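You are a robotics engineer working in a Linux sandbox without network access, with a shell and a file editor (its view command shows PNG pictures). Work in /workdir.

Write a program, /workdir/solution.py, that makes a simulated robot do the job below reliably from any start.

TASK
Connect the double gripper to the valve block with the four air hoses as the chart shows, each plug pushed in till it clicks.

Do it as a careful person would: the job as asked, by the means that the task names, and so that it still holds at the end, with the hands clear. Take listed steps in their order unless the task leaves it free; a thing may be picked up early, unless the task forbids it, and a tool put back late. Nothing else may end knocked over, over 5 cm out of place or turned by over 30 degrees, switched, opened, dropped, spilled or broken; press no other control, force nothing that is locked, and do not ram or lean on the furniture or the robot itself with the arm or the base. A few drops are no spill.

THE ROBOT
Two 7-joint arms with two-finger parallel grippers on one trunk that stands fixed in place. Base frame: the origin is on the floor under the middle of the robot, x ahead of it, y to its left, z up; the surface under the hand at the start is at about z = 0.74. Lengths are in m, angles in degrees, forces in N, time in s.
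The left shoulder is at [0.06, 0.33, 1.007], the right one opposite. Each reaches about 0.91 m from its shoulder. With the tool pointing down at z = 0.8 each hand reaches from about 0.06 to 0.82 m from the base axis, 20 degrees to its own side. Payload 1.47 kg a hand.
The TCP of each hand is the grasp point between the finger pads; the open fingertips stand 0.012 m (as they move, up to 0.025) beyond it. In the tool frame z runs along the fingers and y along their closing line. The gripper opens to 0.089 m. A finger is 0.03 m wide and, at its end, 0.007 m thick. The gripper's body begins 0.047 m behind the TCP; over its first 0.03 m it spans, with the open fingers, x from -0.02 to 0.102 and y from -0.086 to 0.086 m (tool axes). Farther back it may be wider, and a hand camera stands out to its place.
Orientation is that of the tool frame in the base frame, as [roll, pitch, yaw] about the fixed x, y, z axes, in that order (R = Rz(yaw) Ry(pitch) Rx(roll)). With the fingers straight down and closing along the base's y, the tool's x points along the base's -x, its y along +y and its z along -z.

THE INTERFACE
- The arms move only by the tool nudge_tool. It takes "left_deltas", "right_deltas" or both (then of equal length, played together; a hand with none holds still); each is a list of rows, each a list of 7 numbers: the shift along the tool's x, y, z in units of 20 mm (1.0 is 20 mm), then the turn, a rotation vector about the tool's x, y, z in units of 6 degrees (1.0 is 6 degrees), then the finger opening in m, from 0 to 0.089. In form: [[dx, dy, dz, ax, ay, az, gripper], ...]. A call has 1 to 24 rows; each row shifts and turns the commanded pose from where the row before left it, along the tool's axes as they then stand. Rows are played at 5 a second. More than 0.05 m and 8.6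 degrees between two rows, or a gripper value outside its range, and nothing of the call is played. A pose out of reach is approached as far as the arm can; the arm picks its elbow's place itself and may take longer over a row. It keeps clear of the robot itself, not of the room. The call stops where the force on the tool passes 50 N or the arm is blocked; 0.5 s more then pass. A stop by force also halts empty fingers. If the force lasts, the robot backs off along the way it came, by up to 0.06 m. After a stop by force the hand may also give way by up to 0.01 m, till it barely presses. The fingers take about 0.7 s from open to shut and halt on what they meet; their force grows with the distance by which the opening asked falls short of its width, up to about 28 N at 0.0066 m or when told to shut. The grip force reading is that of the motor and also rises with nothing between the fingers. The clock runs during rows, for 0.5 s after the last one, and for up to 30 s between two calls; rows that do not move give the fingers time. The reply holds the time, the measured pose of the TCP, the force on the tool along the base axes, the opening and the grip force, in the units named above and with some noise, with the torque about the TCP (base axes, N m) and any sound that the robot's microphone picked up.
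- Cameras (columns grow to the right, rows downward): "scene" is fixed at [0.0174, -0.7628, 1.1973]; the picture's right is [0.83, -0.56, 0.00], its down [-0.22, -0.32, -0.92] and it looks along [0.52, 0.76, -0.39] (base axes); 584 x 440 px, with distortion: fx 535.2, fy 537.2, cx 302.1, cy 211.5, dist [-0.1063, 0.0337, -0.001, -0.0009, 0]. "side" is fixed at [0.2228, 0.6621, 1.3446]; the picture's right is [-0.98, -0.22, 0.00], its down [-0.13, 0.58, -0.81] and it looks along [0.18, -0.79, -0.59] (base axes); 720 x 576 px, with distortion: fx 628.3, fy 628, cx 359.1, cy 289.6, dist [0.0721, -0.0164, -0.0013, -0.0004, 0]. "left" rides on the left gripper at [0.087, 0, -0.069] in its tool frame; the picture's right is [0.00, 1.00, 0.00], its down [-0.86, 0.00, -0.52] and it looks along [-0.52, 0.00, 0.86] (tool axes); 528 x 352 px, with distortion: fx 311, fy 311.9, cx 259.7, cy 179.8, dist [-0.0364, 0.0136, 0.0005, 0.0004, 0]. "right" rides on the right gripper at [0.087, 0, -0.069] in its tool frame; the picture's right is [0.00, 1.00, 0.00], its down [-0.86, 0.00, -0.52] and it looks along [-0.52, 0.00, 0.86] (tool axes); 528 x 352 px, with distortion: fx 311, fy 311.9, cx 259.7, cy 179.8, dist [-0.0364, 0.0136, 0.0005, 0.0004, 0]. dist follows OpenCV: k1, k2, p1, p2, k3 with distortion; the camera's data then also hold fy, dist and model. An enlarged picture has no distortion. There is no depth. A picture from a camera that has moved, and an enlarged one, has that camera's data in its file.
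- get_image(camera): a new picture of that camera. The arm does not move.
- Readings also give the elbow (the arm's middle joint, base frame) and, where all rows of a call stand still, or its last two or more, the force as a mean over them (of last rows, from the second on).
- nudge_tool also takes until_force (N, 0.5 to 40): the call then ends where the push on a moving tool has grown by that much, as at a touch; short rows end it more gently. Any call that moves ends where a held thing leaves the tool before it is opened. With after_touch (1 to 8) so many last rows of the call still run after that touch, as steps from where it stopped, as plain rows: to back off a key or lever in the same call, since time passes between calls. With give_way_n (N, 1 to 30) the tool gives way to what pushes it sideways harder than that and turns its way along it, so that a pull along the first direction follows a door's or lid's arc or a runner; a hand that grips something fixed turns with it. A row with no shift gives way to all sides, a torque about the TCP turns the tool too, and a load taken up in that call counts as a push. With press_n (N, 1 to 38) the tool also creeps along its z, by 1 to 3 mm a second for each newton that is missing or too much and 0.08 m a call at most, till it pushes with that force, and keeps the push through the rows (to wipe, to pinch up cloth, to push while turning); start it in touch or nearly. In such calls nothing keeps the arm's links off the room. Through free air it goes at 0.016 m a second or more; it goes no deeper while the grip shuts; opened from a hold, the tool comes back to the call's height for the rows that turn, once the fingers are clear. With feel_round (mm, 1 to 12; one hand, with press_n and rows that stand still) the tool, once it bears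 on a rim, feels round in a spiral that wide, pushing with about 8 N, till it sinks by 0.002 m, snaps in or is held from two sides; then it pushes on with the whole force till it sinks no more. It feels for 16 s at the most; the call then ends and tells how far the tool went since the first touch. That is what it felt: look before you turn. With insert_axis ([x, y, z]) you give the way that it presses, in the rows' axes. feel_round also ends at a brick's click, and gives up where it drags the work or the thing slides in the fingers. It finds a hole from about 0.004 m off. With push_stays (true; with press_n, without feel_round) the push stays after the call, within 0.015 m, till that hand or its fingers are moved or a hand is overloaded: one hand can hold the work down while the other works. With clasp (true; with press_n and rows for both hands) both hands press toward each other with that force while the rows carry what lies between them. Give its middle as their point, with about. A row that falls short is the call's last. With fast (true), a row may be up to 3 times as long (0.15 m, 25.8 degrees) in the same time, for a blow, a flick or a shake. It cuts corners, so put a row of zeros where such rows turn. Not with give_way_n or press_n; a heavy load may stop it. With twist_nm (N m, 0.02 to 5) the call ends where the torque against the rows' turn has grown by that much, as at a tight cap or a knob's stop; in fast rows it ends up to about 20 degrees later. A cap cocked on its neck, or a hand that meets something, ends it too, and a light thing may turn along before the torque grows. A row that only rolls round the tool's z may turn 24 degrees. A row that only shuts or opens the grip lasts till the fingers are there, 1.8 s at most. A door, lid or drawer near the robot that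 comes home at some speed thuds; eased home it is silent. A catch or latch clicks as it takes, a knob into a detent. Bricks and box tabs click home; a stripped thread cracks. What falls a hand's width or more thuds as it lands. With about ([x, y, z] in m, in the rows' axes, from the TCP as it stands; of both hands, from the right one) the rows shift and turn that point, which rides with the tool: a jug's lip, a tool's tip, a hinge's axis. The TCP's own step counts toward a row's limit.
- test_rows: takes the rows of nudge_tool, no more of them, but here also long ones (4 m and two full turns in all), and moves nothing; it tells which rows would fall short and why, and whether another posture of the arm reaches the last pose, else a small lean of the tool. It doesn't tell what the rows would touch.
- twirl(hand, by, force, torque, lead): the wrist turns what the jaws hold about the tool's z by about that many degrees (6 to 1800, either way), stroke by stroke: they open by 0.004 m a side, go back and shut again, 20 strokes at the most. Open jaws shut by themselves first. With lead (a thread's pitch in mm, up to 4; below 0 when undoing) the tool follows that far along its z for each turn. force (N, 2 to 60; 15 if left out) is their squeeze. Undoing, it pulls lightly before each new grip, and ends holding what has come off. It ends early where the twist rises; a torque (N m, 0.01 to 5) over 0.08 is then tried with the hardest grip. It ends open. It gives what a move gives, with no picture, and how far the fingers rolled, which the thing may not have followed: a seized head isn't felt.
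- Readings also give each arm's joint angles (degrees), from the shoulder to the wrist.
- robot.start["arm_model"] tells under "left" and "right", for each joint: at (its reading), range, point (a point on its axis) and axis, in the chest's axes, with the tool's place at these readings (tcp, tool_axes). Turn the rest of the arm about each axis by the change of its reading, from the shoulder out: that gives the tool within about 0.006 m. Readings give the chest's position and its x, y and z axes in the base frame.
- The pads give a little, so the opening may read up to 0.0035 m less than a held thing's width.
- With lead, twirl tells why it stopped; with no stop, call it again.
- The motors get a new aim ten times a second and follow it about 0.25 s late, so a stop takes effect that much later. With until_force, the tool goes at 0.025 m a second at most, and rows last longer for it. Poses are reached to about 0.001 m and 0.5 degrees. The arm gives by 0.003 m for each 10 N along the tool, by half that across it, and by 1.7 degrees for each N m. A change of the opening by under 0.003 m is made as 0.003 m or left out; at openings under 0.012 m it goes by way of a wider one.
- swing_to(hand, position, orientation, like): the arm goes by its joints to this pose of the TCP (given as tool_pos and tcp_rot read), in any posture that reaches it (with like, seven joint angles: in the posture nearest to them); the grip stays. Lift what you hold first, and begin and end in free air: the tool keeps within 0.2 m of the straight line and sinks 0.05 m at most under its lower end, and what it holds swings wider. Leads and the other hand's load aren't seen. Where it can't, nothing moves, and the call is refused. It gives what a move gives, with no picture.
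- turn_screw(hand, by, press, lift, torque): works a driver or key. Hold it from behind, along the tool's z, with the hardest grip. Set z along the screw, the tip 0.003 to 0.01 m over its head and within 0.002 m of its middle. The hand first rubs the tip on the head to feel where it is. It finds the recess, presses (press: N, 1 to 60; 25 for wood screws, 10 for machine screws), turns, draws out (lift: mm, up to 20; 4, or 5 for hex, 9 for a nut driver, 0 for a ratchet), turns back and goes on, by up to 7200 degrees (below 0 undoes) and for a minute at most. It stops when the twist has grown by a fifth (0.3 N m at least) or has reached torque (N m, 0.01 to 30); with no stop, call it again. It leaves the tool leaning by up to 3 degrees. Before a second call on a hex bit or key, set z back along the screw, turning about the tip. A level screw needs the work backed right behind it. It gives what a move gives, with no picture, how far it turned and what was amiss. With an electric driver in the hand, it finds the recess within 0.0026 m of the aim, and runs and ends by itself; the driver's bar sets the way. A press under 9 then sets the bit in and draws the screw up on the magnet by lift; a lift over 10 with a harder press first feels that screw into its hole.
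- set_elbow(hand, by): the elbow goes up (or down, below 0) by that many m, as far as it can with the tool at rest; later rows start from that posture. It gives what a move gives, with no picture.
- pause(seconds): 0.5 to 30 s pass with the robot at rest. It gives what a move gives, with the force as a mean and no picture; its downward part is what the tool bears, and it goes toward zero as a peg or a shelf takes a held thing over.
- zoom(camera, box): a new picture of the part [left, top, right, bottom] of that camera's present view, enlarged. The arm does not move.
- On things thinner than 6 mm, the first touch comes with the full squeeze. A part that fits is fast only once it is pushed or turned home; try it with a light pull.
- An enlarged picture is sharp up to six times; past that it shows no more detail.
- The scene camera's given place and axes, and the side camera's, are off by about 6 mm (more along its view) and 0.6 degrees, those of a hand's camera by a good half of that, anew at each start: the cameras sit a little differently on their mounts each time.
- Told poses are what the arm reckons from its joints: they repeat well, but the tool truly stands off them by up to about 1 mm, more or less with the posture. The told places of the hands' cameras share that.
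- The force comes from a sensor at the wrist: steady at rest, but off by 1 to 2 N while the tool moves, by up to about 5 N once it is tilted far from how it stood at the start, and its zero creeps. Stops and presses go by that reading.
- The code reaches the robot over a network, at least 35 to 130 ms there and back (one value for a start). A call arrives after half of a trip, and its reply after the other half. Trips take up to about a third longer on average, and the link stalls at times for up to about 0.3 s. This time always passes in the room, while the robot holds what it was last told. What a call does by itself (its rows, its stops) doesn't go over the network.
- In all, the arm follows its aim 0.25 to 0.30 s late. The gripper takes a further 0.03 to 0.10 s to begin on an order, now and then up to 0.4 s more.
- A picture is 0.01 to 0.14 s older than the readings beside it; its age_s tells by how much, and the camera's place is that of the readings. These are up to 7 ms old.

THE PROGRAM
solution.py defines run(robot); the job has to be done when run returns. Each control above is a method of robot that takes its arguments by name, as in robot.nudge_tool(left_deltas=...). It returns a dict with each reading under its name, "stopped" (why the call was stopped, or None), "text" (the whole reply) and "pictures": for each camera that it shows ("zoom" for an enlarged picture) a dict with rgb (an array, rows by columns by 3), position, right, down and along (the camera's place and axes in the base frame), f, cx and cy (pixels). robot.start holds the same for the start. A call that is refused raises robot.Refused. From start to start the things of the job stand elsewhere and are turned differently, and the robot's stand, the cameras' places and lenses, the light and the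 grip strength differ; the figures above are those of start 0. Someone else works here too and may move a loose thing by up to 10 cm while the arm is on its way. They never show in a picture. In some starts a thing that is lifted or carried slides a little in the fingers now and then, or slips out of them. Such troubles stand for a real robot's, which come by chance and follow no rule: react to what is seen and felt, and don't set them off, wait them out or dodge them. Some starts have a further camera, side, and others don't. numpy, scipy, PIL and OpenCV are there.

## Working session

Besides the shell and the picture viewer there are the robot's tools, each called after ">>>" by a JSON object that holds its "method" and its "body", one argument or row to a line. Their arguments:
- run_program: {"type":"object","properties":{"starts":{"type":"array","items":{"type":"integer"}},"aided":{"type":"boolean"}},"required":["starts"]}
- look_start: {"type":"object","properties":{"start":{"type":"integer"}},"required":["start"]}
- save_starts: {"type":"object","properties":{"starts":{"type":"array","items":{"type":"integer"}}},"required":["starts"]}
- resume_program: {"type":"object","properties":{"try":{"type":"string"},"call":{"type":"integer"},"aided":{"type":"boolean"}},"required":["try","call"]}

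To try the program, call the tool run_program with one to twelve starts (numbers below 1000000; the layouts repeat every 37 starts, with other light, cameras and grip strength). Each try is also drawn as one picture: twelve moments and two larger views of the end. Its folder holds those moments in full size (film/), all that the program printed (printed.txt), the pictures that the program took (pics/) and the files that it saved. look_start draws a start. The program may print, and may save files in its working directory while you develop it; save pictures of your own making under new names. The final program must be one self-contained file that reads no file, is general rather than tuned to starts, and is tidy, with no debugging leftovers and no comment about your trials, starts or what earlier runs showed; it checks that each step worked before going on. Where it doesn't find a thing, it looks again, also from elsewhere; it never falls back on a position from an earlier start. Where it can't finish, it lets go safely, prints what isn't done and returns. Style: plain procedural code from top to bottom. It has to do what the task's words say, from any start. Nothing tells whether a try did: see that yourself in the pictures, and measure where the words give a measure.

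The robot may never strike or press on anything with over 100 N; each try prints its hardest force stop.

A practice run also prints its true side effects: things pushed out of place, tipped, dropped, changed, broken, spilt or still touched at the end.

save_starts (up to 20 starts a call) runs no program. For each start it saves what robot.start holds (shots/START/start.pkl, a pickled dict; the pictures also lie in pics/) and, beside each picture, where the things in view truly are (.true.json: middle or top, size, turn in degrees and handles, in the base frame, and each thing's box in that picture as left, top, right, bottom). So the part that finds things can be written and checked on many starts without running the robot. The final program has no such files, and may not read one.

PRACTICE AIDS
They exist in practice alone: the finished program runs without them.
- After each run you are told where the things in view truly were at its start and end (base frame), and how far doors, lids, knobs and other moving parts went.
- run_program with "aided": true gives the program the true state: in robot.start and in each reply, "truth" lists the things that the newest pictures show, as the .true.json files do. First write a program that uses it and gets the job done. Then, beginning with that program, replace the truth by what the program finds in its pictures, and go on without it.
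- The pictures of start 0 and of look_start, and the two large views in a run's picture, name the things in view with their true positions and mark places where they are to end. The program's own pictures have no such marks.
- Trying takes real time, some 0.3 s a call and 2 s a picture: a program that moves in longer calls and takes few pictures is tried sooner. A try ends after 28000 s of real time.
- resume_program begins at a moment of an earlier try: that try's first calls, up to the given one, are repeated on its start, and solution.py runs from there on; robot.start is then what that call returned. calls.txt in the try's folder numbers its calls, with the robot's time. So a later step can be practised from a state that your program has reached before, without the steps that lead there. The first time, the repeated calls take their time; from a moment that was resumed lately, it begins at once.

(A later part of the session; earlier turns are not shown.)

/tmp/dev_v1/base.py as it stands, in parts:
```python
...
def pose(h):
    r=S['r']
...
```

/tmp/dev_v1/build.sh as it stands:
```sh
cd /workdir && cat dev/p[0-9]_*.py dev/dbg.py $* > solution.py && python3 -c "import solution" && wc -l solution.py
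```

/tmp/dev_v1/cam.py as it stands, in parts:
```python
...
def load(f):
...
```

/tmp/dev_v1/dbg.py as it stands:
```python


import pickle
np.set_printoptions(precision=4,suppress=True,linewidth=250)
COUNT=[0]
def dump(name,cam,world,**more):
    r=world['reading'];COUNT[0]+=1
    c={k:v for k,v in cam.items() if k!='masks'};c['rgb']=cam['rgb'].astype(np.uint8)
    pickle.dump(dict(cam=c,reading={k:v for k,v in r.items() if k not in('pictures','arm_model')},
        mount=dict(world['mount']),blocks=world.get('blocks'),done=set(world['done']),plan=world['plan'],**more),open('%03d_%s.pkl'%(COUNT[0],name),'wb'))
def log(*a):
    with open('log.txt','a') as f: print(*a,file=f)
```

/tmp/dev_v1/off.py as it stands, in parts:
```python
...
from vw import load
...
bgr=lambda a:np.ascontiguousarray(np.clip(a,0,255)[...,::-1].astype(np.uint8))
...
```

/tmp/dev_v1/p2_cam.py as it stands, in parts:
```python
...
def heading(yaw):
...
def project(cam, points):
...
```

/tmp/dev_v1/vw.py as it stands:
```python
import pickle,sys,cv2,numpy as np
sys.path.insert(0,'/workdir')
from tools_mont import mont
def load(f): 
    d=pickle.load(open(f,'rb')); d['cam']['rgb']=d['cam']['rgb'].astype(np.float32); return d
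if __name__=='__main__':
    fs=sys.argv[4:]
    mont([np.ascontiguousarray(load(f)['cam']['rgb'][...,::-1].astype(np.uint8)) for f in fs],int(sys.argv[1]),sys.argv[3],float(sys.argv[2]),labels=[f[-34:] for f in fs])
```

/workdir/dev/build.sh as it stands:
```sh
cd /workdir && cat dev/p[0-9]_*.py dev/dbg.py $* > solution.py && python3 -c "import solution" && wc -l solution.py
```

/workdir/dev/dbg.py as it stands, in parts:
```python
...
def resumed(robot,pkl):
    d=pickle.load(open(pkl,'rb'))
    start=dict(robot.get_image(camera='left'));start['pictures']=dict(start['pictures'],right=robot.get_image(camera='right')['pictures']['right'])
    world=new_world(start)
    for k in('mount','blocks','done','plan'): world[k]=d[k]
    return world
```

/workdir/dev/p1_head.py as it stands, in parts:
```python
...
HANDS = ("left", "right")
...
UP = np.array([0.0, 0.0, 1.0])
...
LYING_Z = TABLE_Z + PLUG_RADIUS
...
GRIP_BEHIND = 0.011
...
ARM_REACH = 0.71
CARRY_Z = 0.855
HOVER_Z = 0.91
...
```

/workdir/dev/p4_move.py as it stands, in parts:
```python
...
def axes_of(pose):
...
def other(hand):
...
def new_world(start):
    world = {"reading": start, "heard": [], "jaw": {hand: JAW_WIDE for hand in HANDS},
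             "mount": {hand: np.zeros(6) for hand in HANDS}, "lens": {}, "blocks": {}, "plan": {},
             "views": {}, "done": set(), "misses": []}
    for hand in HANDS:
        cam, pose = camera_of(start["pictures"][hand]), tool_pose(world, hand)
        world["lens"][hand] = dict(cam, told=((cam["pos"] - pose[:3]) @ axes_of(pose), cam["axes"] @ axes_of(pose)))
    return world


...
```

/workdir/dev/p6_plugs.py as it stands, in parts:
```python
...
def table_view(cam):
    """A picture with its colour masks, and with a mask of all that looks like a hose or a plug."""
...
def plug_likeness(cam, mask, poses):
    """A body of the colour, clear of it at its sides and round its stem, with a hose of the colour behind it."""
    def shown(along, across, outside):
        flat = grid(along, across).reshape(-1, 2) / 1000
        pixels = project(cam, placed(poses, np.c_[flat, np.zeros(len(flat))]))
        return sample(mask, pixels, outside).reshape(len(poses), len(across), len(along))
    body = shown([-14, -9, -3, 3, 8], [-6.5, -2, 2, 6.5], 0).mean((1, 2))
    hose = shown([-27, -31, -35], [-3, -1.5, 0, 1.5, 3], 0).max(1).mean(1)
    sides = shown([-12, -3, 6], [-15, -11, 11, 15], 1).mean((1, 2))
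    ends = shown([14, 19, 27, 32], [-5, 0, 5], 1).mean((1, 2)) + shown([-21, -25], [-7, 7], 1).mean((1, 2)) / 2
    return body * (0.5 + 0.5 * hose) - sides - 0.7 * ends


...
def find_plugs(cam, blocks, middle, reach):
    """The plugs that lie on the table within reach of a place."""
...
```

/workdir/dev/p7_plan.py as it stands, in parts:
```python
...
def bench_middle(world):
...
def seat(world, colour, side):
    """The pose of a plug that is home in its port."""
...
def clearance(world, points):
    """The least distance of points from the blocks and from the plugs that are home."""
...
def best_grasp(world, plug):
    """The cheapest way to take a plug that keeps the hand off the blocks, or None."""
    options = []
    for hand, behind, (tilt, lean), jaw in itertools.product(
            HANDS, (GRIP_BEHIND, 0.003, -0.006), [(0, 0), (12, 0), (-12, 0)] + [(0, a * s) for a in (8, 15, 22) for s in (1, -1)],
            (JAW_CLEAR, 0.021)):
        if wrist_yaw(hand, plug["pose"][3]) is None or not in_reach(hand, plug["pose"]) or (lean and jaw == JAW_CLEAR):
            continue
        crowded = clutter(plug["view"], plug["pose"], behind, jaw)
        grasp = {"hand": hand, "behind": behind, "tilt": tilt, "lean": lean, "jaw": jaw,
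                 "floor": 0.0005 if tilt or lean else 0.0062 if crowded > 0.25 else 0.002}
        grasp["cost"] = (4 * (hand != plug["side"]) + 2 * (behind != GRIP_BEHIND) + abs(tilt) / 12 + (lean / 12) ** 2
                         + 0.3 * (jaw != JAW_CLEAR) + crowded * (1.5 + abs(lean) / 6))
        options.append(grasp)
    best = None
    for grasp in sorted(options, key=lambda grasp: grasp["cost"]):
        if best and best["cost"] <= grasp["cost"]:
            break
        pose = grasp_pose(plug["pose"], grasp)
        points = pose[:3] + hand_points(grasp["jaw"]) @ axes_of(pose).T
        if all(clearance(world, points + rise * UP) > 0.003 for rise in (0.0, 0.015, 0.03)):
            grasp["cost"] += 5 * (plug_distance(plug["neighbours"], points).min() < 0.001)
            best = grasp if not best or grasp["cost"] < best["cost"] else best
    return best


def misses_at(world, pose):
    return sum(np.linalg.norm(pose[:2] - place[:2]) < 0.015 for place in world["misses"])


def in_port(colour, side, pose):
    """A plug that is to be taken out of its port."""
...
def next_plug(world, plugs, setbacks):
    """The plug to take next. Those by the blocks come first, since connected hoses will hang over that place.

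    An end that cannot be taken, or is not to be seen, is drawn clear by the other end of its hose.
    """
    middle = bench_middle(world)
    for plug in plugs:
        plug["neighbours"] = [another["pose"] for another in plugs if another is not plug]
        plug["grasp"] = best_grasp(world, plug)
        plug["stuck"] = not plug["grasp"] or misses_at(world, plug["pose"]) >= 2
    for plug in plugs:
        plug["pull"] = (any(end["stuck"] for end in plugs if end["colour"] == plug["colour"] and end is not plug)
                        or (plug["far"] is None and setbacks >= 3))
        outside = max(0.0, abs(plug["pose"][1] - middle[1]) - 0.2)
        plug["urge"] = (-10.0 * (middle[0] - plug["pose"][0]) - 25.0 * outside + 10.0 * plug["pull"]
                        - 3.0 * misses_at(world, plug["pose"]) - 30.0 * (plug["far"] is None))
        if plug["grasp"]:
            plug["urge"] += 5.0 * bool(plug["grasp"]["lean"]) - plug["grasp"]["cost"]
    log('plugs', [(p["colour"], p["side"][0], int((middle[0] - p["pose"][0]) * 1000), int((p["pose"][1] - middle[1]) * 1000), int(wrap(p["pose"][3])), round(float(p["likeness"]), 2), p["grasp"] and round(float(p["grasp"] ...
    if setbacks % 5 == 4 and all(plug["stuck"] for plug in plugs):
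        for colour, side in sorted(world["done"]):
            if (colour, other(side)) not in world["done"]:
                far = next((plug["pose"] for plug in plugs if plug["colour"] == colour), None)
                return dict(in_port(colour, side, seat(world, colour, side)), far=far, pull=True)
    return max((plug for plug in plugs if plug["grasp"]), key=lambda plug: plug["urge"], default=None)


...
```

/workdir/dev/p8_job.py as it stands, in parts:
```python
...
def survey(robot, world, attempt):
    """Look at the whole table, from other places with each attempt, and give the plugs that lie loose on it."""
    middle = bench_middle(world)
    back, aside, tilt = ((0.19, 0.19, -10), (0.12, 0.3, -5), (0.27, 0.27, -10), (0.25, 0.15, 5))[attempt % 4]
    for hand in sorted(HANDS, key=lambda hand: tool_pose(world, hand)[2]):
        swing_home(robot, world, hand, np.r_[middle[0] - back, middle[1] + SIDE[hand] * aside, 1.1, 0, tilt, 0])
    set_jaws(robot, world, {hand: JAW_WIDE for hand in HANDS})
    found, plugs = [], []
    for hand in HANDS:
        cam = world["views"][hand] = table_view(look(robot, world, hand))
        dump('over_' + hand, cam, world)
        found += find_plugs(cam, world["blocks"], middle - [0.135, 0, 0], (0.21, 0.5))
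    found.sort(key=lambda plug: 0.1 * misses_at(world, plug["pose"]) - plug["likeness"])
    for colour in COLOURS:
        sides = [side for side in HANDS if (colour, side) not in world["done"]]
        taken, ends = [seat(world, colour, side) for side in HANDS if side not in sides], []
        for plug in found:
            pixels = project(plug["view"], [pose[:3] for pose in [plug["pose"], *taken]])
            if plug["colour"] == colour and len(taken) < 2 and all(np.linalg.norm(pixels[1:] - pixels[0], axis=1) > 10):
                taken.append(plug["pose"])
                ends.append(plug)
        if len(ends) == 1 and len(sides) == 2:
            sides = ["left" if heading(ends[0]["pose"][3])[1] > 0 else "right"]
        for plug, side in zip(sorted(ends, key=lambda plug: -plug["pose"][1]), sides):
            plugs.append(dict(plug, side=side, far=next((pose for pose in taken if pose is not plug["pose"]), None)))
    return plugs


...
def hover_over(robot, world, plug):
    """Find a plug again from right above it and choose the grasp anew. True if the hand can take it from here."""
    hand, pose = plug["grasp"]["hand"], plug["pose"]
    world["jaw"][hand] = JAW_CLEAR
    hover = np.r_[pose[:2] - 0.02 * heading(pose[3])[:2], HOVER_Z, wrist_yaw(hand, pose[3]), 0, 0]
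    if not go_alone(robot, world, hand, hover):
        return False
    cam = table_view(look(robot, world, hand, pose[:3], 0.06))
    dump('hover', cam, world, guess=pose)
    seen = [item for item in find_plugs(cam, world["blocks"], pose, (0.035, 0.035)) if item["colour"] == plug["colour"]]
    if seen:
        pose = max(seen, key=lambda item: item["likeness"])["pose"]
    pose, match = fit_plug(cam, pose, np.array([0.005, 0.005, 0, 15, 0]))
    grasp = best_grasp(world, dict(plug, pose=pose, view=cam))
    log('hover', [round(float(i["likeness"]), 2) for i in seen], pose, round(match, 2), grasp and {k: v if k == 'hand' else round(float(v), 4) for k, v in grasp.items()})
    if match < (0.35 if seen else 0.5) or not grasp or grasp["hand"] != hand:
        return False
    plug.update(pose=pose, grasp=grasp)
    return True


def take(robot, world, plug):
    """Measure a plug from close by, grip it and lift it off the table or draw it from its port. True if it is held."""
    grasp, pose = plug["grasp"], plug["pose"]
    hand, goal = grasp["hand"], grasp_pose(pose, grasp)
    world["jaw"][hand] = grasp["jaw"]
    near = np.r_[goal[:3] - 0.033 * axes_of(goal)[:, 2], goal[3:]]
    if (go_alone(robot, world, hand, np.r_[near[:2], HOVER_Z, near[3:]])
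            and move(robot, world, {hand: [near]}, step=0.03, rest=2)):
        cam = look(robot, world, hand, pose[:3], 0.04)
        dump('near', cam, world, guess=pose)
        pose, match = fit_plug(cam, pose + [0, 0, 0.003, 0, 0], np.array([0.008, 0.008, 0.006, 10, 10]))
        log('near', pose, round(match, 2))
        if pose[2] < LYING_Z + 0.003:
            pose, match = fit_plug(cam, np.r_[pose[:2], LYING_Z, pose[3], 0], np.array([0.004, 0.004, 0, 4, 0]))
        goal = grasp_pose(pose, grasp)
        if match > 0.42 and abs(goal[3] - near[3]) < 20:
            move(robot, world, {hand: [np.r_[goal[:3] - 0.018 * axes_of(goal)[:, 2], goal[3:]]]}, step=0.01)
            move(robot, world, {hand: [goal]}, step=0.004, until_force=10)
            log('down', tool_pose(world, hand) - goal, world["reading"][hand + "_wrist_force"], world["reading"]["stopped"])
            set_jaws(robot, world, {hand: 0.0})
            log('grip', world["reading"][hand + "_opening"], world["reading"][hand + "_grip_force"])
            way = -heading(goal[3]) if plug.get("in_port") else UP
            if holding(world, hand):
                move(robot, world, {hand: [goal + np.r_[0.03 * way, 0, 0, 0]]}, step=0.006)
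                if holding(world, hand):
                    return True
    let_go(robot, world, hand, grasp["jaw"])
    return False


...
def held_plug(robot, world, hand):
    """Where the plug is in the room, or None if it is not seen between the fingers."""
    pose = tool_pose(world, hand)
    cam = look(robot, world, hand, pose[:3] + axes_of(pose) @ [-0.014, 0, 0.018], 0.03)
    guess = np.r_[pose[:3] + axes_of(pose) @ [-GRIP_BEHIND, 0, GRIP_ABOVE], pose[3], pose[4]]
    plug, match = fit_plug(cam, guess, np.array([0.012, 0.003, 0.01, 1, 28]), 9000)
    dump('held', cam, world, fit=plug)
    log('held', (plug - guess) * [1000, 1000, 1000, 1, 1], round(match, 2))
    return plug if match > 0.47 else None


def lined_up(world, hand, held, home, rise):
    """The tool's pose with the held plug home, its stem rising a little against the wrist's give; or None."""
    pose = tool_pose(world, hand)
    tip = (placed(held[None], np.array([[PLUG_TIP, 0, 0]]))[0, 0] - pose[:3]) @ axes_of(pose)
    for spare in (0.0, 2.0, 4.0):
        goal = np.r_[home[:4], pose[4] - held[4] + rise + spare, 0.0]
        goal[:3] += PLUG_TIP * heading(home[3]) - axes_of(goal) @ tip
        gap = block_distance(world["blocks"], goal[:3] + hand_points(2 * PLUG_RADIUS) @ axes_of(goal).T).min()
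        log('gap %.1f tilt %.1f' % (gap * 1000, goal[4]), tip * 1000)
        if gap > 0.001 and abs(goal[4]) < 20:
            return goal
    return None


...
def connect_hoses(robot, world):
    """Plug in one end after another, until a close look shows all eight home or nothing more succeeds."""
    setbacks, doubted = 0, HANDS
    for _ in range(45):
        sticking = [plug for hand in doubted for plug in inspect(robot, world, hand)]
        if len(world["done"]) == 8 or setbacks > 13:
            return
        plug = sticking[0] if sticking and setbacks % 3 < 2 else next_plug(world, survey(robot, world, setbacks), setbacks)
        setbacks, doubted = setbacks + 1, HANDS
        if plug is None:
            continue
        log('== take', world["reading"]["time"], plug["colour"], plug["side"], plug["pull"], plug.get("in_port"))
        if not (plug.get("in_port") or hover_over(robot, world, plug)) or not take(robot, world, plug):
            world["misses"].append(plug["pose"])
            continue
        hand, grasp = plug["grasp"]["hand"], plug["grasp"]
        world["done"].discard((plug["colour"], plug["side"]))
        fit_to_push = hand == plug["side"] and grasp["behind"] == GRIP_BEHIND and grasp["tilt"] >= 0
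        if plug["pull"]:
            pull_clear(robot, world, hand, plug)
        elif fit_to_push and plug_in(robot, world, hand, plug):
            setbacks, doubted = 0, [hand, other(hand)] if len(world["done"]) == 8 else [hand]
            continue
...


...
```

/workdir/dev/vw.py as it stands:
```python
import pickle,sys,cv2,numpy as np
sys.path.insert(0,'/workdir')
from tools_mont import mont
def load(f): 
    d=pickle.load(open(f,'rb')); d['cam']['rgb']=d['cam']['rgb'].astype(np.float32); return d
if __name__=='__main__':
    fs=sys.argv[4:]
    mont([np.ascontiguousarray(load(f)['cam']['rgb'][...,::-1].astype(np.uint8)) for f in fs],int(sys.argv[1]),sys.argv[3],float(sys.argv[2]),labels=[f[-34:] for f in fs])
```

```bash
cd /workdir; f=runs/014_start16/log.txt; sed -n '1,/FIRST DONE/p' $f | grep -E "^(== |!|pushed|lay|pull|####)" | cut -c1-120; sed -n '/FIRST DONE/,$p' $f | head -32 | cut -c1-330
```

```text
== take 59.4 green left False None
pushed [ 2.8232  0.3137  1.1984 -0.2539 -5.6319  1.898 ] ['snap'] [0.8, -0.9, -1.3] [' [0.0135, -0.0003, 0.0016]'] it sa
== take 103.8 black right False None
pushed [  5.5787   0.3661   3.936   -0.0858 -10.0719  -0.2979] ['snap'] [-0.9, 0.4, 0.3] [': [0.0175, 0.0002, 0.0043]'] 
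== take 149.1 green right False None
pushed [ 4.0971  0.0261  0.9681  0.1059 -4.6487 -0.5994] ['snap'] [-0.2, 0.4, -0.5] [' [0.0117, -0.0002, 0.0013]']  it s
== take 197.1 red right False None
pushed [ 3.0133  0.2143  1.4934  0.0886 -4.7263 -0.2998] ['snap'] [-0.5, 0.3, -0.2] [' [0.0115, -0.0002, 0.0018]']  it s
== take 245.5 blue right False None
pushed [ 2.362   0.2941  1.5937  0.1152 -4.6736 -1.0994] ['snap'] [-0.9, -0.6, 0.1] ['uch: [0.0115, 0.0, 0.0017]']  it s
== take 298.5 blue left False None
pushed [ 5.0919  0.0599  1.3594  0.3567 -7.2794  1.8919] ['snap'] [0.8, -0.1, -1.4] [' [0.0133, -0.0004, 0.0019]'] it sa
== take 345.7 black left False None
pushed [ 3.3081  0.0628  0.3503 -0.0017 -3.9027  1.2996] ['snap'] [-0.7, 0.6, -0.2] ['uch: [0.0112, 0.0, 0.0014]'] it sa
== take 396.7 red left False None
pushed [ 2.7991  0.2029  0.5718 -0.0848 -4.131   1.1943] ['snap'] [-1.1, 0.8, -0.2] ['uch: [0.0113, 0.0, 0.0014]'] it sa
#### FIRST DONE 448.4
#### FIRST DONE 448.4
## pulled blue left 0.004 [] [5.5, -2.7, -0.4] [-0.0006 -0.0005  0.0001 -0.0682  0.3    -0.1   ]
## pulled red left 0.007 [] [9.0, -4.9, -0.2] [-0.0029 -0.0001 -0.0009 -0.3684  0.2    -0.2   ]
## pulled green left 0.01 [] [2.7, -1.7, -0.1] [-0.0085 -0.0002 -0.0003 -0.1677 -0.     -0.4   ]
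## pulled black left 0.013 ['pop'] [-0.1, 0.1, -0.4] [-0.013   0.0006  0.      0.0326 -0.2    -0.1   ]
## pulled blue right 0.013 ['pop'] [0.1, 0.1, 0.1] [-0.0133 -0.0004  0.     -0.1213 -0.      0.2   ]
## pulled red right 0.009 [] [2.9, 4.7, -0.2] [-0.0081  0.0007 -0.0006 -0.0206  0.2     0.2   ]
## pulled green right 0.003 [] [4.6, 4.0, 0.1] [-0.0007  0.0009 -0.0006 -0.1178  0.5     0.4   ]
## pulled black right 0.005 [] [8.7, 5.7, -0.1] [-0.0011  0.0009 -0.0001 -0.022   0.2    -0.2   ]
inspect blue left by colour 0 short 0.5 match 0.42 shown 0.98 True
inspect red left by colour 0 short 3.1 match 0.52 shown 1.00 True
inspect green left by colour 7 short 9.6 match 0.42 shown 1.00 True
inspect black left by colour 0 short -1.8 match 0.33 shown 0.14 True
## truth [('blue ', [0.531, 0.12, 0.785]), ('blue ', [0.516, -0.2, 0.751]), ('red h', [0.528, 0.08, 0.785]), ('red h', [0.523, -0.101, 0.784]), ('green', [0.523, 0.041, 0.783]), ('green', [0.531, -0.22, 0.785]), ('black', [0.489, -0.019, 0.75]), ('black', [0.53, -0.14, 0.785])]
inspect blue right by colour 1 short -1.6 match 0.45 shown 0.08 True
inspect red right by colour 6 short 9.2 match 0.50 shown 1.00 True
inspect green right by colour 0 short 0.3 match 0.48 shown 0.96 True
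inspect black right by colour 0 short 0.5 match 0.45 shown 0.53 True
## truth [('blue ', [0.531, 0.12, 0.785]), ('blue ', [0.516, -0.2, 0.751]), ('red h', [0.528, 0.08, 0.785]), ('red h', [0.523, -0.101, 0.784]), ('green', [0.523, 0.041, 0.783]), ('green', [0.531, -0.22, 0.785]), ('black', [0.489, -0.019, 0.75]), ('black', [0.53, -0.14, 0.785])]
inspect blue left by colour 0 short 0.4 match 0.42 shown 0.98 True
inspect red left by colour 0 short 3.0 match 0.53 shown 1.00 False
inspect green left by colour 7 short 9.4 match 0.42 shown 1.00 False
inspect red right by colour 6 short 9.2 match 0.48 shown 1.00 False
inspect green right by colour 0 short 0.4 match 0.48 shown 0.96 True
inspect black right by colour 0 short 0.6 match 0.43 shown 0.54 True
== take 575.5 red left False True
near [ 0.5283  0.0809  0.787  -0.9997  3.3086] 0.53
down [ 0.0003  0.0005  0.0004 -0.1001  0.1     0.1   ] [0.3, 0.8, -0.3] None
grip 0.0152 27.7
carry True None 0.0152 [0.0, 0.9, -0.4] ['pop'] [ -37.   40.   76.  118.  -45.   60. -118.]
held [ 2.0235  0.6527 -2.9697  0.2463  0.5676] 0.69
gap 6.8 tilt 2.9 [-35.5204   0.7388  22.1503]
```

```bash
cd /workdir; f=runs/014_start16/log.txt; sed -n '/FIRST DONE/,$p' $f | tail -n +33 | grep -vE "^(lined|gap|inspect.*True|down)" | cut -c1-190 | head -90
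```

```text
pushed [ 4.3681 -0.4125  0.8966  0.0616 -5.6333  1.4983] ['snap'] [0.1, 1.1, -0.6] [' [0.0124, -0.0005, 0.0016]'] it sank and bears again, or is held from two 
inspect green left by colour 6 short 9.3 match 0.41 shown 1.00 False
== take 608.2 green left False True
near [ 0.5219  0.0412  0.7852 -2.6249  2.0483] 0.5
grip 0.0156 27.9
carry True None 0.0156 [-0.2, 1.1, -0.4] ['snap', 'pop'] [ -28.   40.   72.  113.  -45.   61. -115.]
held [ 2.496   0.78   -2.6619  0.3355  4.9082] 0.59
pushed [ 4.2489 -0.6501  1.3864  0.1918 -7.4983  2.1735] ['snap'] [-0.4, 1.0, -0.5] [' [0.0135, -0.0004, 0.0017]'] it sank and bears again, or is held from two 
plugs [('blue', 'r', 18, -151, 0, 0.75, None), ('black', 'l', 73, 54, 13, 0.74, 0.4)]
== take 642.7 black left False None
hover [0.88] [ 0.4631  0.0044  0.7476 26.2109  0.    ] 0.38 {'hand': 'left', 'behind': 0.011, 'tilt': 0.0, 'lean': 0.0, 'jaw': 0.026, 'floor': 0.0062, 'cost': 0.6667}
near [  0.4614   0.0032   0.7502  25.6124 -10.    ] 0.41
inspect red right by colour 6 short 9.7 match 0.48 shown 1.00 False
== take 673.1 red right False True
near [ 0.521  -0.1022  0.785   1.1572  1.2571] 0.56
grip 0.0152 28.0
carry True None 0.0152 [-0.2, -0.2, -0.2] ['snap', 'pop'] [ -44.   67.   92.  118.  -69.   81. -108.]
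held [ 3.1879 -0.9111 -2.2849  0.5386  4.0068] 0.7
pushed [ 3.1896  0.7952  1.0811 -0.135  -4.9938 -0.8959] ['snap'] [-0.5, -0.2, -0.6] [': [0.0122, 0.0008, 0.0017]']  it sank and bears again, or is held from two
plugs [('blue', 'r', 18, -151, 1, 0.75, None), ('black', 'l', 75, 52, 10, 0.76, 0.7)]
== take 708.3 black left False None
hover [0.87] [ 0.4633  0.0047  0.7476 26.4245  0.    ] 0.38 {'hand': 'left', 'behind': 0.011, 'tilt': 0.0, 'lean': 0.0, 'jaw': 0.026, 'floor': 0.0062, 'cost': 0.6667}
near [ 0.4607  0.0029  0.7512 24.8934 -9.3141] 0.4
plugs [('blue', 'r', 20, -150, -9, 0.66, None), ('black', 'l', -27, -459, 83, 0.54, 4.9)]
== take 740.8 black left False None
hover [] [ 0.5726 -0.5061  0.7476 69.2771  0.    ] 0.14 None
plugs [('blue', 'r', 16, -150, -6, 0.66, None), ('black', 'l', 61, -458, 86, 0.62, 4.9)]
== take 779.5 black left False None
hover [] [ 0.4772 -0.5042  0.7476 89.5364  0.    ] 0.17 {'hand': 'right', 'behind': 0.011, 'tilt': 0.0, 'lean': 0.0, 'jaw': 0.026, 'floor': 0.0062, 'cost': 4.5194}
plugs [('blue', 'r', 16, -151, 0, 0.84, None), ('black', 'l', 68, -457, 81, 0.64, 5.1)]
== take 821.0 black left False None
hover [] [ 0.4672 -0.5038  0.7476 91.1098  0.    ] 0.15 {'hand': 'right', 'behind': 0.011, 'tilt': 0.0, 'lean': 0.0, 'jaw': 0.026, 'floor': 0.0062, 'cost': 4.5389}
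plugs [('blue', 'r', 18, -151, 2, 0.78, None), ('black', 'l', 12, -456, 85, 0.63, 5.0)]
== take 861.9 black left False None
hover [] [ 0.5308 -0.5033  0.7476 89.4222  0.    ] 0.16 {'hand': 'right', 'behind': 0.011, 'tilt': 0.0, 'lean': 0.0, 'jaw': 0.026, 'floor': 0.0062, 'cost': 4.4698}
plugs [('blue', 'r', 20, -150, -9, 0.71, None), ('black', 'l', 73, 53, 1, 0.66, 1.2)]
== take 902.3 black left False None
hover [0.86] [ 0.4634  0.0043  0.7476 27.0485  0.    ] 0.38 {'hand': 'left', 'behind': 0.011, 'tilt': 0.0, 'lean': 0.0, 'jaw': 0.026, 'floor': 0.0062, 'cost': 0.6667}
near [ 0.4601  0.0028  0.7514 24.7128 -9.8472] 0.41
plugs [('blue', 'r', 17, -150, -5, 0.66, None), ('black', 'l', 62, -459, 83, 0.61, 4.9)]
== take 932.0 black left False None
hover [] [ 0.4834 -0.5053  0.7476 74.0879  0.    ] 0.14 None
plugs [('blue', 'r', 16, -151, 0, 0.84, None), ('black', 'l', 4, 151, -102, 0.52, None)]
plugs [('blue', 'r', 18, -150, 1, 0.78, None), ('black', 'l', 12, -458, 82, 0.61, 5.1)]
== take 997.4 black left False None
hover [] [ 0.5258 -0.5042  0.7476 89.4153  0.    ] 0.15 {'hand': 'right', 'behind': 0.011, 'tilt': 0.0, 'lean': 0.0, 'jaw': 0.026, 'floor': 0.0062, 'cost': 4.5159}
plugs [('blue', 'r', 19, -149, -5, 0.65, None), ('black', 'l', -27, -458, 85, 0.61, 4.9)]
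== take 1037.7 black left False None
hover [] [ 0.5633 -0.5041  0.7476 90.2776  0.    ] 0.16 {'hand': 'right', 'behind': 0.011, 'tilt': 0.0, 'lean': 0.0, 'jaw': 0.026, 'floor': 0.0062, 'cost': 4.5104}
plugs [('blue', 'r', 17, -150, -6, 0.65, None), ('black', 'l', 74, 54, 7, 0.72, 0.9)]
== take 1076.9 black left False None
hover [0.88] [ 0.463   0.007   0.7476 15.8323  0.    ] 0.38 {'hand': 'left', 'behind': 0.011, 'tilt': 0.0, 'lean': 0.0, 'jaw': 0.026, 'floor': 0.0062, 'cost': 0.9883}
near [ 0.4643  0.0051  0.7465 17.7735 -8.0319] 0.42
plugs [('blue', 'r', 16, -150, 0, 0.82, None), ('black', 'l', 4, -55, 123, 0.53, None)]
plugs [('blue', 'r', 17, -151, 2, 0.79, None), ('black', 'l', 11, -458, 82, 0.59, 5.0)]
== take 1133.0 black left False None
hover [] [ 0.5276 -0.5037  0.7476 89.0863  0.    ] 0.15 {'hand': 'right', 'behind': 0.011, 'tilt': 0.0, 'lean': 0.0, 'jaw': 0.026, 'floor': 0.0062, 'cost': 4.517}
plugs [('blue', 'r', 19, -150, -8, 0.71, None), ('black', 'l', -26, -459, 87, 0.6, 5.0)]
== take 1172.2 black left False None
hover [] [ 0.5676 -0.5058  0.7476 78.9421  0.    ] 0.14 None
```

View /workdir/runs/014_start16/film.png

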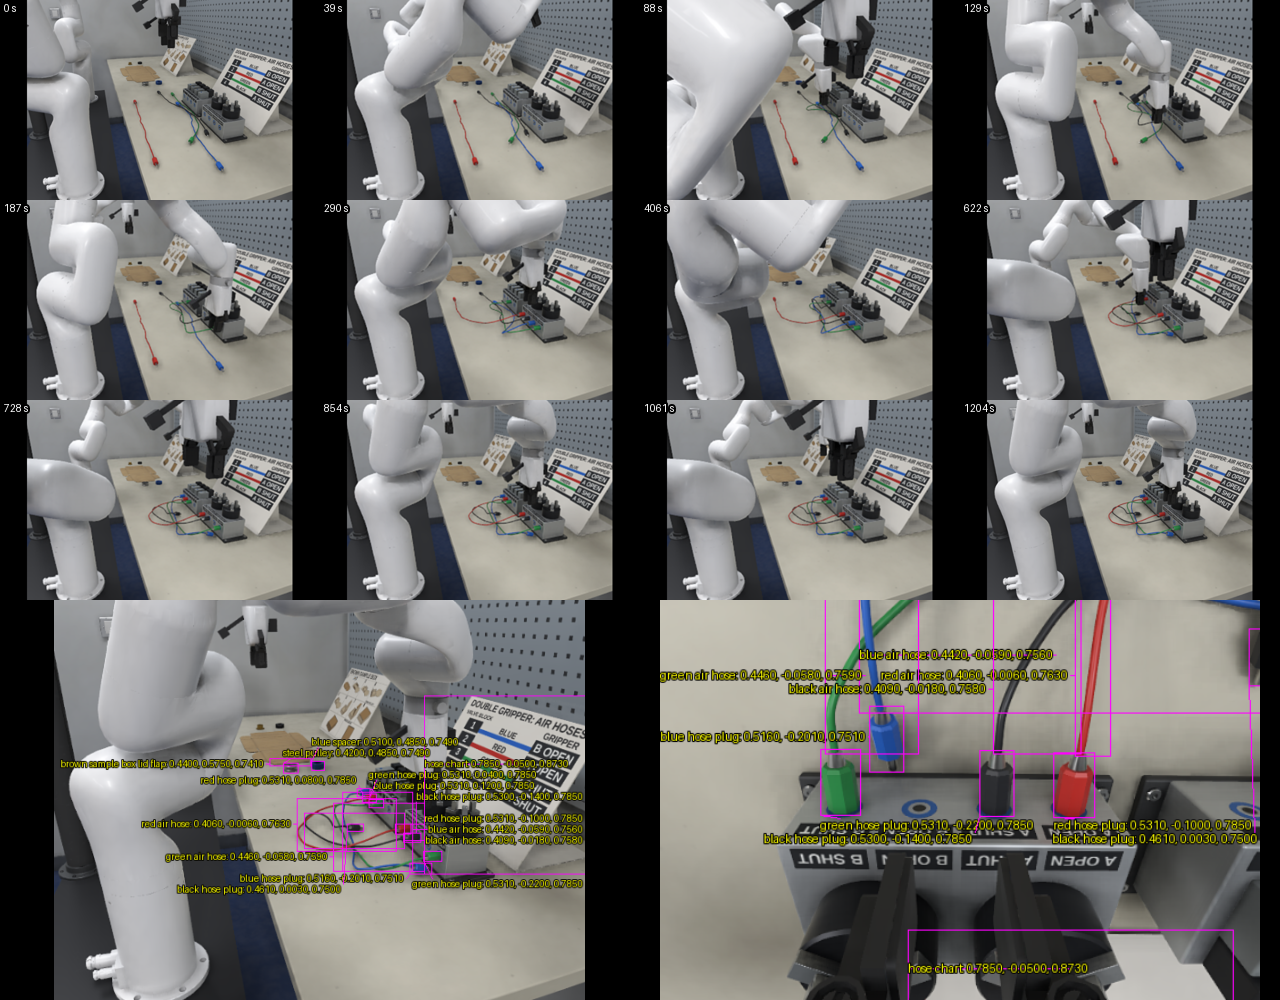

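```bash
cd /workdir; python3 - <<'E'
exec(open('/workdir/dev/off.py').read())
fs=sorted(glob.glob('runs/014_start16/*.pkl'))
P=[(f,pickle.load(open(f,'rb'))) for f in fs]
sel=[(f,d) for f,d in P if 630<d['reading']['time']<745 and 'inspect' not in f and 'held' not in f]
print([(f[-20:],d['reading']['time']) for f,d in sel])
pick=[x for x in sel if 'over_' in x[0]][:2]+[x for x in sel if 'hover' in x[0]][:1]+[x for x in sel if 'near' in x[0]][:1]+[x for x in sel if 'over_' in x[0]][4:6]
ims=[cv2.resize(bgr(d['cam']['rgb']),(660,440)) for f,d in pick]
cv2.imwrite('/tmp/a.png',np.vstack([np.hstack(ims[i:i+2]) for i in (0,2,4)]))
E
```

```text
[('16/062_over_left.pkl', 642.7), ('6/063_over_right.pkl', 642.7), ('tart16/064_hover.pkl', 656.4), ('start16/065_near.pkl', 660.1), ('start16/068_near.pkl', 676.9), ('16/071_over_left.pkl', 708.3), ('6/072_over_right.pkl', 708.3), ('tart16/073_hover.pkl', 716.8), ('start16/074_near.pkl', 720.6), ('16/077_over_left.pkl', 740.8), ('6/078_over_right.pkl', 740.8)]
```

View /tmp/a.png

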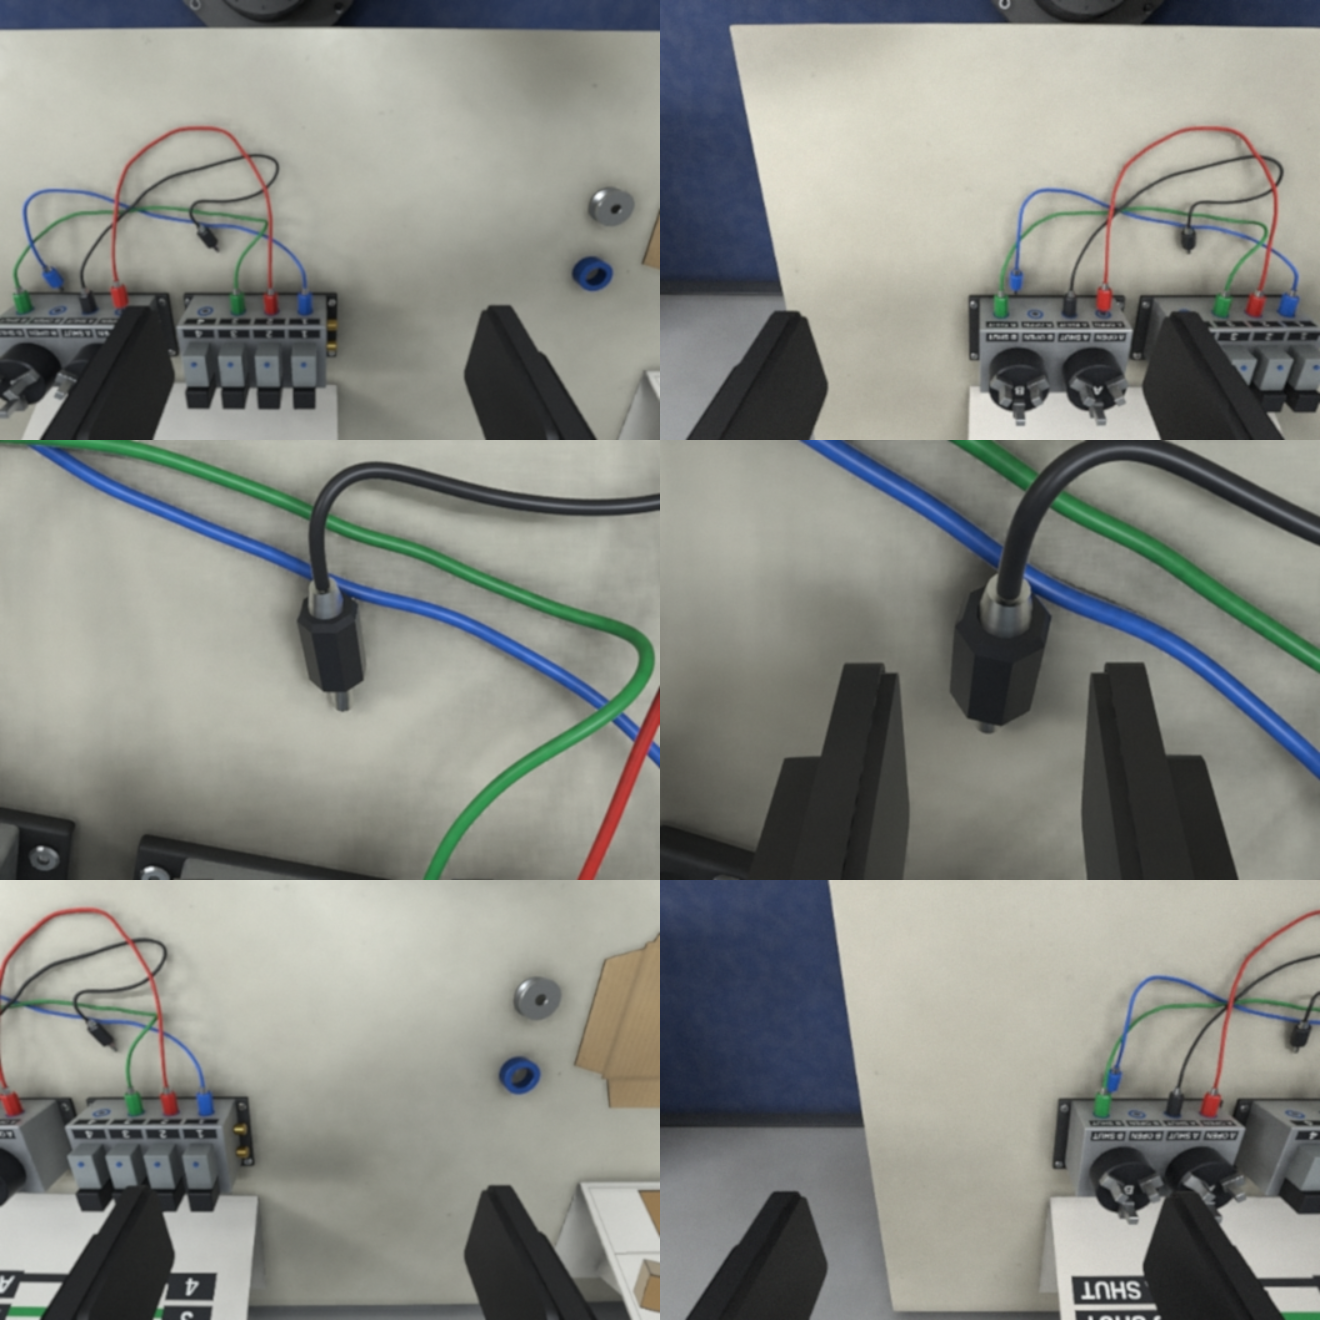

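```bash
cd /workdir; python3 - <<'E'
def sub(f,*pairs):
    s=open(f).read()
    for a,b in pairs:
        assert a in s,(f,a)
        s=s.replace(a,b)
    open(f,'w').write(s)
open('/workdir/dev/sub.py','w').write('''def sub(f,*pairs):
    f='/workdir/dev/'+f
    s=open(f).read()
    for a,b in pairs:
        assert a in s,(f,a)
        s=s.replace(a,b)
    open(f,'w').write(s)
''')
sub('dev/p6_plugs.py',('''    return body * (0.5 + 0.5 * hose) - sides - 0.7 * ends''','''    too_thick = shown([-29, -35], [-6, 6], 0).min(1).mean(1)
    return body * (0.5 + 0.5 * hose) - sides - 0.7 * ends - 0.6 * too_thick'''))
sub('dev/p7_plan.py',
('[(0, 0), (12, 0), (-12, 0)] +','[(0, 0), (12, 0), (24, 0), (-12, 0)] +'),
('''        if all(clearance(world, points + rise * UP) > 0.003 for rise in (0.0, 0.015, 0.03)):''',
'''        back = -NEAR * axes_of(pose)[:, 2]
        if all(clearance(world, points + shift) > 0.003 for shift in (0.0, back / 2, back, back + 0.03 * UP)):'''),
('(GRIP_BEHIND, 0.003, -0.006)','(GRIP_BEHIND, 0.019, 0.003, -0.006)'))
sub('dev/p1_head.py',('CARRY_Z =','NEAR = 0.033\nCARRY_Z ='))
sub('dev/p8_job.py',
('goal[:3] - 0.033 * axes_of','goal[:3] - NEAR * axes_of'),
('if match < (0.35 if seen else 0.5)','if match < (0.3 if seen else 0.42)'),
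('np.array([0.008, 0.008, 0.006, 10, 10]))','np.array([0.008, 0.008, 0.006, 12, 22]), 9000)'),
('if pose[2] < LYING_Z + 0.003:','if pose[2] < LYING_Z + 0.003 and abs(pose[4]) < 6:'),
('if match > 0.42 and abs','if match > 0.34 and abs'),
('return plug if match > 0.47 else None','return plug if match > 0.4 else None'),
('''way = -heading(goal[3]) if plug.get("in_port") else UP''','''back = -heading(goal[3])
            way = back if plug.get("in_port") else -axes_of(goal)[:, 2] + max(0.0, goal[4]) / 24 * back'''),
('abs(goal[4]) < 20:','abs(goal[4]) < 30:'),
('np.array([0.012, 0.003, 0.01, 1, 28]), 9000)','np.array([0.012, 0.003, 0.01, 1, 32]), 12000)'),
('    setbacks, doubted = 0, HANDS\n','    setbacks, doubted = 0, []\n'),
)
E
cat > dev/t9.py <<'E'
exec(open('/workdir/dev/off.py').read())
import collections
fs=[f for r in sys.argv[2:] for f in sorted(glob.glob(f'/workdir/runs/{r}*/*_over_*.pkl'))][::int(sys.argv[1])]
L=[]
for f in fs:
    d=pickle.load(open(f,'rb'));cam=d['cam'];cam['rgb']=cam['rgb'].astype(np.float32);mid=bench_middle(d)
    for p in find_plugs(table_view(cam),d['blocks'],mid-[0.135,0,0],(0.21,0.5)):
        T=d['reading'].get('truth');T=T['things'] if isinstance(T,dict) else T
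        e=min([np.linalg.norm(project(cam,np.array(t['centre']))-project(cam,p['pose'][:3])) for t in T if t['name']==p['colour']+' hose plug']+[99])
        L.append((e<10,p['likeness']))
        if e>=10 and p['pose'][1]<mid[1]-0.4: print(f[-32:],p['colour'],(p['pose'][:2]-mid[:2]).round(3),round(p['likeness'],2))
L=np.array(L);print(len(fs),'true',np.percentile(L[L[:,0]==1,1],[0,2,10,50]),'n',(L[:,0]==1).sum(),'other',(L[:,0]==0).sum())
E
time python3 dev/t9.py 7 013 014; grep -n " 63[0-9]\.[0-9] s\| 64[0-3]\.[0-9] s\| 69[0-9]\.[0-9] s\| 70[0-9]\.[0-9] s" runs/014_start16/calls.txt | tr '\n' ';'; ls runs/014_start16/07*
```

```text
ns/013_start1/020_over_right.pkl black [-0.009 -0.456] 0.54
ns/013_start1/055_over_right.pkl black [ 0.027 -0.456] 0.73
ns/013_start1/076_over_right.pkl black [-0.009 -0.456] 0.6
ns/013_start1/095_over_right.pkl black [-0.01  -0.455] 0.55
ns/013_start1/116_over_right.pkl black [-0.008 -0.455] 0.61
ns/013_start1/136_over_right.pkl black [-0.01  -0.456] 0.57
s/013_start36/030_over_right.pkl black [-0.007 -0.458] 0.58
ns/013_start5/012_over_right.pkl black [-0.01  -0.456] 0.54
ns/013_start5/054_over_right.pkl black [-0.012 -0.456] 0.58
ns/013_start5/075_over_right.pkl black [ 0.027 -0.459] 0.54
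ns/013_start5/095_over_right.pkl black [-0.012 -0.455] 0.54
ns/013_start5/112_over_right.pkl black [-0.011 -0.454] 0.57
ns/013_start5/133_over_right.pkl black [-0.011 -0.456] 0.53
ns/013_start9/026_over_right.pkl black [-0.007 -0.455] 0.55
s/014_start16/016_over_right.pkl black [-0.011 -0.458] 0.62
s/014_start16/072_over_right.pkl black [-0.011 -0.458] 0.56
s/014_start16/109_over_right.pkl black [-0.067 -0.456] 0.53
35 true [0.543  0.5894 0.671  0.9129] n 40 other 20
348:348 631.0 s nudge_tool;349:349 632.4 s nudge_tool;350:350 634.0 s nudge_tool;351:351 635.3 s nudge_tool;352:352 635.4 s zoom;353:353 637.5 s nudge_tool;354:354 639.2 s swing_to;355:355 640.9 s swing_to;356:356 642.7 s nudge_tool;357:357 642.9 s get_image;384:384 691.0 s nudge_tool;385:385 695.4 s nudge_tool;386:386 696.9 s nudge_tool;387:387 698.5 s nudge_tool;388:388 699.8 s nudge_tool;389:389 699.9 s zoom;390:390 702.0 s nudge_tool;391:391 704.1 s swing_to;392:392 705.9 s swing_to;393:393 708.3 s nudge_tool;394:394 708.4 s get_image;runs/014_start16/070_inspect.pkl
runs/014_start16/071_over_left.pkl
runs/014_start16/072_over_right.pkl
runs/014_start16/073_hover.pkl
runs/014_start16/074_near.pkl
runs/014_start16/075_inspect.pkl
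runs/014_start16/076_inspect.pkl
runs/014_start16/077_over_left.pkl
runs/014_start16/078_over_right.pkl
runs/014_start16/079_hover.pkl
real	0m50.385s
user	0m49.776s
sys	0m0.451s
```

```bash
cd /workdir; python3 - <<'E'
exec(open('dev/sub.py').read())
sub('p7_plan.py',
('''def misses_at(world, pose):
    return sum(np.linalg.norm(pose[:2] - place[:2]) < 0.015 for place in world["misses"])''',
'''def count_near(places, pose):
    return sum(np.linalg.norm(pose[:2] - place[:2]) < 0.015 for place in places)'''),
('misses_at(world, plug["pose"])','count_near(world["misses"], plug["pose"])'),
('''    if setbacks % 5 == 4 and all(plug["stuck"] for plug in plugs):
        for colour, side in sorted(world["done"]):
            if (colour, other(side)) not in world["done"]:
                far = next((plug["pose"] for plug in plugs if plug["colour"] == colour), None)
                return dict(in_port(colour, side, seat(world, colour, side)), far=far, pull=True)
''','''    for colour, side in sorted(world["done"]):
        ends = [plug for plug in plugs if plug["colour"] == colour]
        if setbacks % 5 == 4 and (colour, other(side)) not in world["done"] and all(end["stuck"] for end in ends):
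            far = ends[0]["pose"] if ends else None
            return dict(in_port(colour, side, seat(world, colour, side)), far=far, pull=True)
'''))
sub('p4_move.py',('"misses": []','"misses": [], "mirages": []'))
sub('p8_job.py',
('0.1 * misses_at(world, plug["pose"])','0.2 * count_near(world["mirages"], plug["pose"])'),
('middle - [0.135, 0, 0], (0.21, 0.5))','middle + [-0.135, 0.03, 0], (0.21, 0.46))'),
('''    if match < (0.3 if seen else 0.42) or not grasp or grasp["hand"] != hand:
        return False
''','''    if match < (0.3 if seen else 0.42):
        world["mirages"].append(plug["pose"])
        return False
    if not grasp or grasp["hand"] != hand:
        return False
'''))
E
cat > dev/e10.py <<'E'

def run(robot):
    world=resumed(robot,'/workdir/runs/014_start16/070_inspect.pkl')
    world['jaw']={h:world['reading'][h+'_opening'] for h in HANDS}
    connect_hoses(robot, world)
    print(len(world['done']))
E
sh dev/build.sh dev/e10.py
```

```text
1030 solution.py
```

>>> {"method": "resume_program", "body": {
  "try": "014_start16",
  "call": 390,
  "aided": true
}}

```text
start 16: the program crashed; ended at 702 s after 2 calls; force stops 0; side effects: none; picture: runs/015_start16/film.png
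truly, at the start (base frame, m): blue air hose middle [0.486, -0.126, 0.743]; blue hose plug middle [0.505, 0.12, 0.748], turned -169.0 degrees; blue hose plug middle [0.456, -0.374, 0.748], turned 175.0 degrees; red air hose middle [0.291, -0.041, 0.743]; red hose plug middle [0.304, 0.209, 0.748], turned 177.0 degrees; red hose plug middle [0.278, -0.292, 0.748], turned 177.0 degrees; green air hose middle [0.516, 0.011, 0.743]; green hose plug middle [0.525, 0.258, 0.748], turned 178.0 degrees; green hose plug middle [0.432, -0.213, 0.748], turned 137.0 degrees; black air hose middle [0.501, 0.062, 0.745]; black hose plug middle [0.46, 0.309, 0.748], turned -174.0 degrees; black hose plug middle [0.509, -0.183, 0.748], turned 166.0 degrees; hose chart middle [0.785, -0.05, 0.873], turned -91.0 degrees
truly, at the end (base frame, m): blue air hose middle [0.442, -0.059, 0.756]; blue hose plug middle [0.531, 0.12, 0.785], turned -86.0 degrees; blue hose plug middle [0.516, -0.201, 0.751], turned -89.0 degrees; red air hose middle [0.406, -0.006, 0.763]; red hose plug middle [0.531, 0.08, 0.785], turned 90.0 degrees; red hose plug middle [0.531, -0.1, 0.785], turned -90.0 degrees; green air hose middle [0.446, -0.058, 0.759]; green hose plug middle [0.531, 0.04, 0.785], turned 90.0 degrees; green hose plug middle [0.531, -0.22, 0.785], turned 90.0 degrees; black air hose middle [0.409, -0.018, 0.758]; black hose plug middle [0.461, 0.003, 0.75], turned 98.0 degrees; black hose plug middle [0.53, -0.14, 0.785], turned -89.0 degrees; hose chart middle [0.785, -0.05, 0.873], turned -91.0 degrees; steel pulley middle [0.42, 0.485, 0.749], turned -90.0 degrees; brown sample box lid flap middle [0.44, 0.575, 0.741], turned to 0.0 degrees (shut 90.0, open 0.0); blue spacer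 middle [0.51, 0.485, 0.749], turned -90.0 degrees
truly, parts that move: brown sample box lid flap turns from 90 (shut) to 0 (open) degrees: 0 at the start, 0 to 0 on the way, 0 at the end; brown sample box right lid wing turns from 90 (shut) to 0 (open) degrees: 0 at the start, 0 to 0 on the way, 0 at the end; brown sample box lid turns from 90 (shut) to 0 (open) degrees: 0 at the start, 0 to 0 on the way, 0 at the end
Traceback (most recent call last):
  File "solution.py", line 1027, in run
    world=resumed(robot,'/workdir/runs/014_start16/070_inspect.pkl')
  File "solution.py", line 1022, in resumed
    world=new_world(start)
  File "solution.py", line 313, in new_world
    cam, pose = camera_of(start["pictures"][hand]), tool_pose(world, hand)
                                                    ~~~~~~~~~^^^^^^^^^^^^^
  File "solution.py", line 229, in tool_pose
    axes = Rotation.from_euler("xyz", reading[hand + "_tcp_rot"], degrees=True).as_matrix()
                                      ~~~~~~~^^^^^^^^^^^^^^^^^^^
KeyError: 'left_tcp_rot'
```

```bash
cd /workdir; python3 - <<'E'
exec(open('dev/sub.py').read())
sub('dbg.py',("start=dict(robot.get_image(camera='left'));start['pictures']=dict(start['pictures'],right=robot.get_image(camera='right')['pictures']['right'])",
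"start=dict(robot.pause(seconds=0.5));start['pictures']={h:robot.get_image(camera=h)['pictures'][h] for h in HANDS}"))
E
sh dev/build.sh dev/e10.py; ls runs | tail -3
```

```text
1030 solution.py
013_start9
014_start16
015_start16
```

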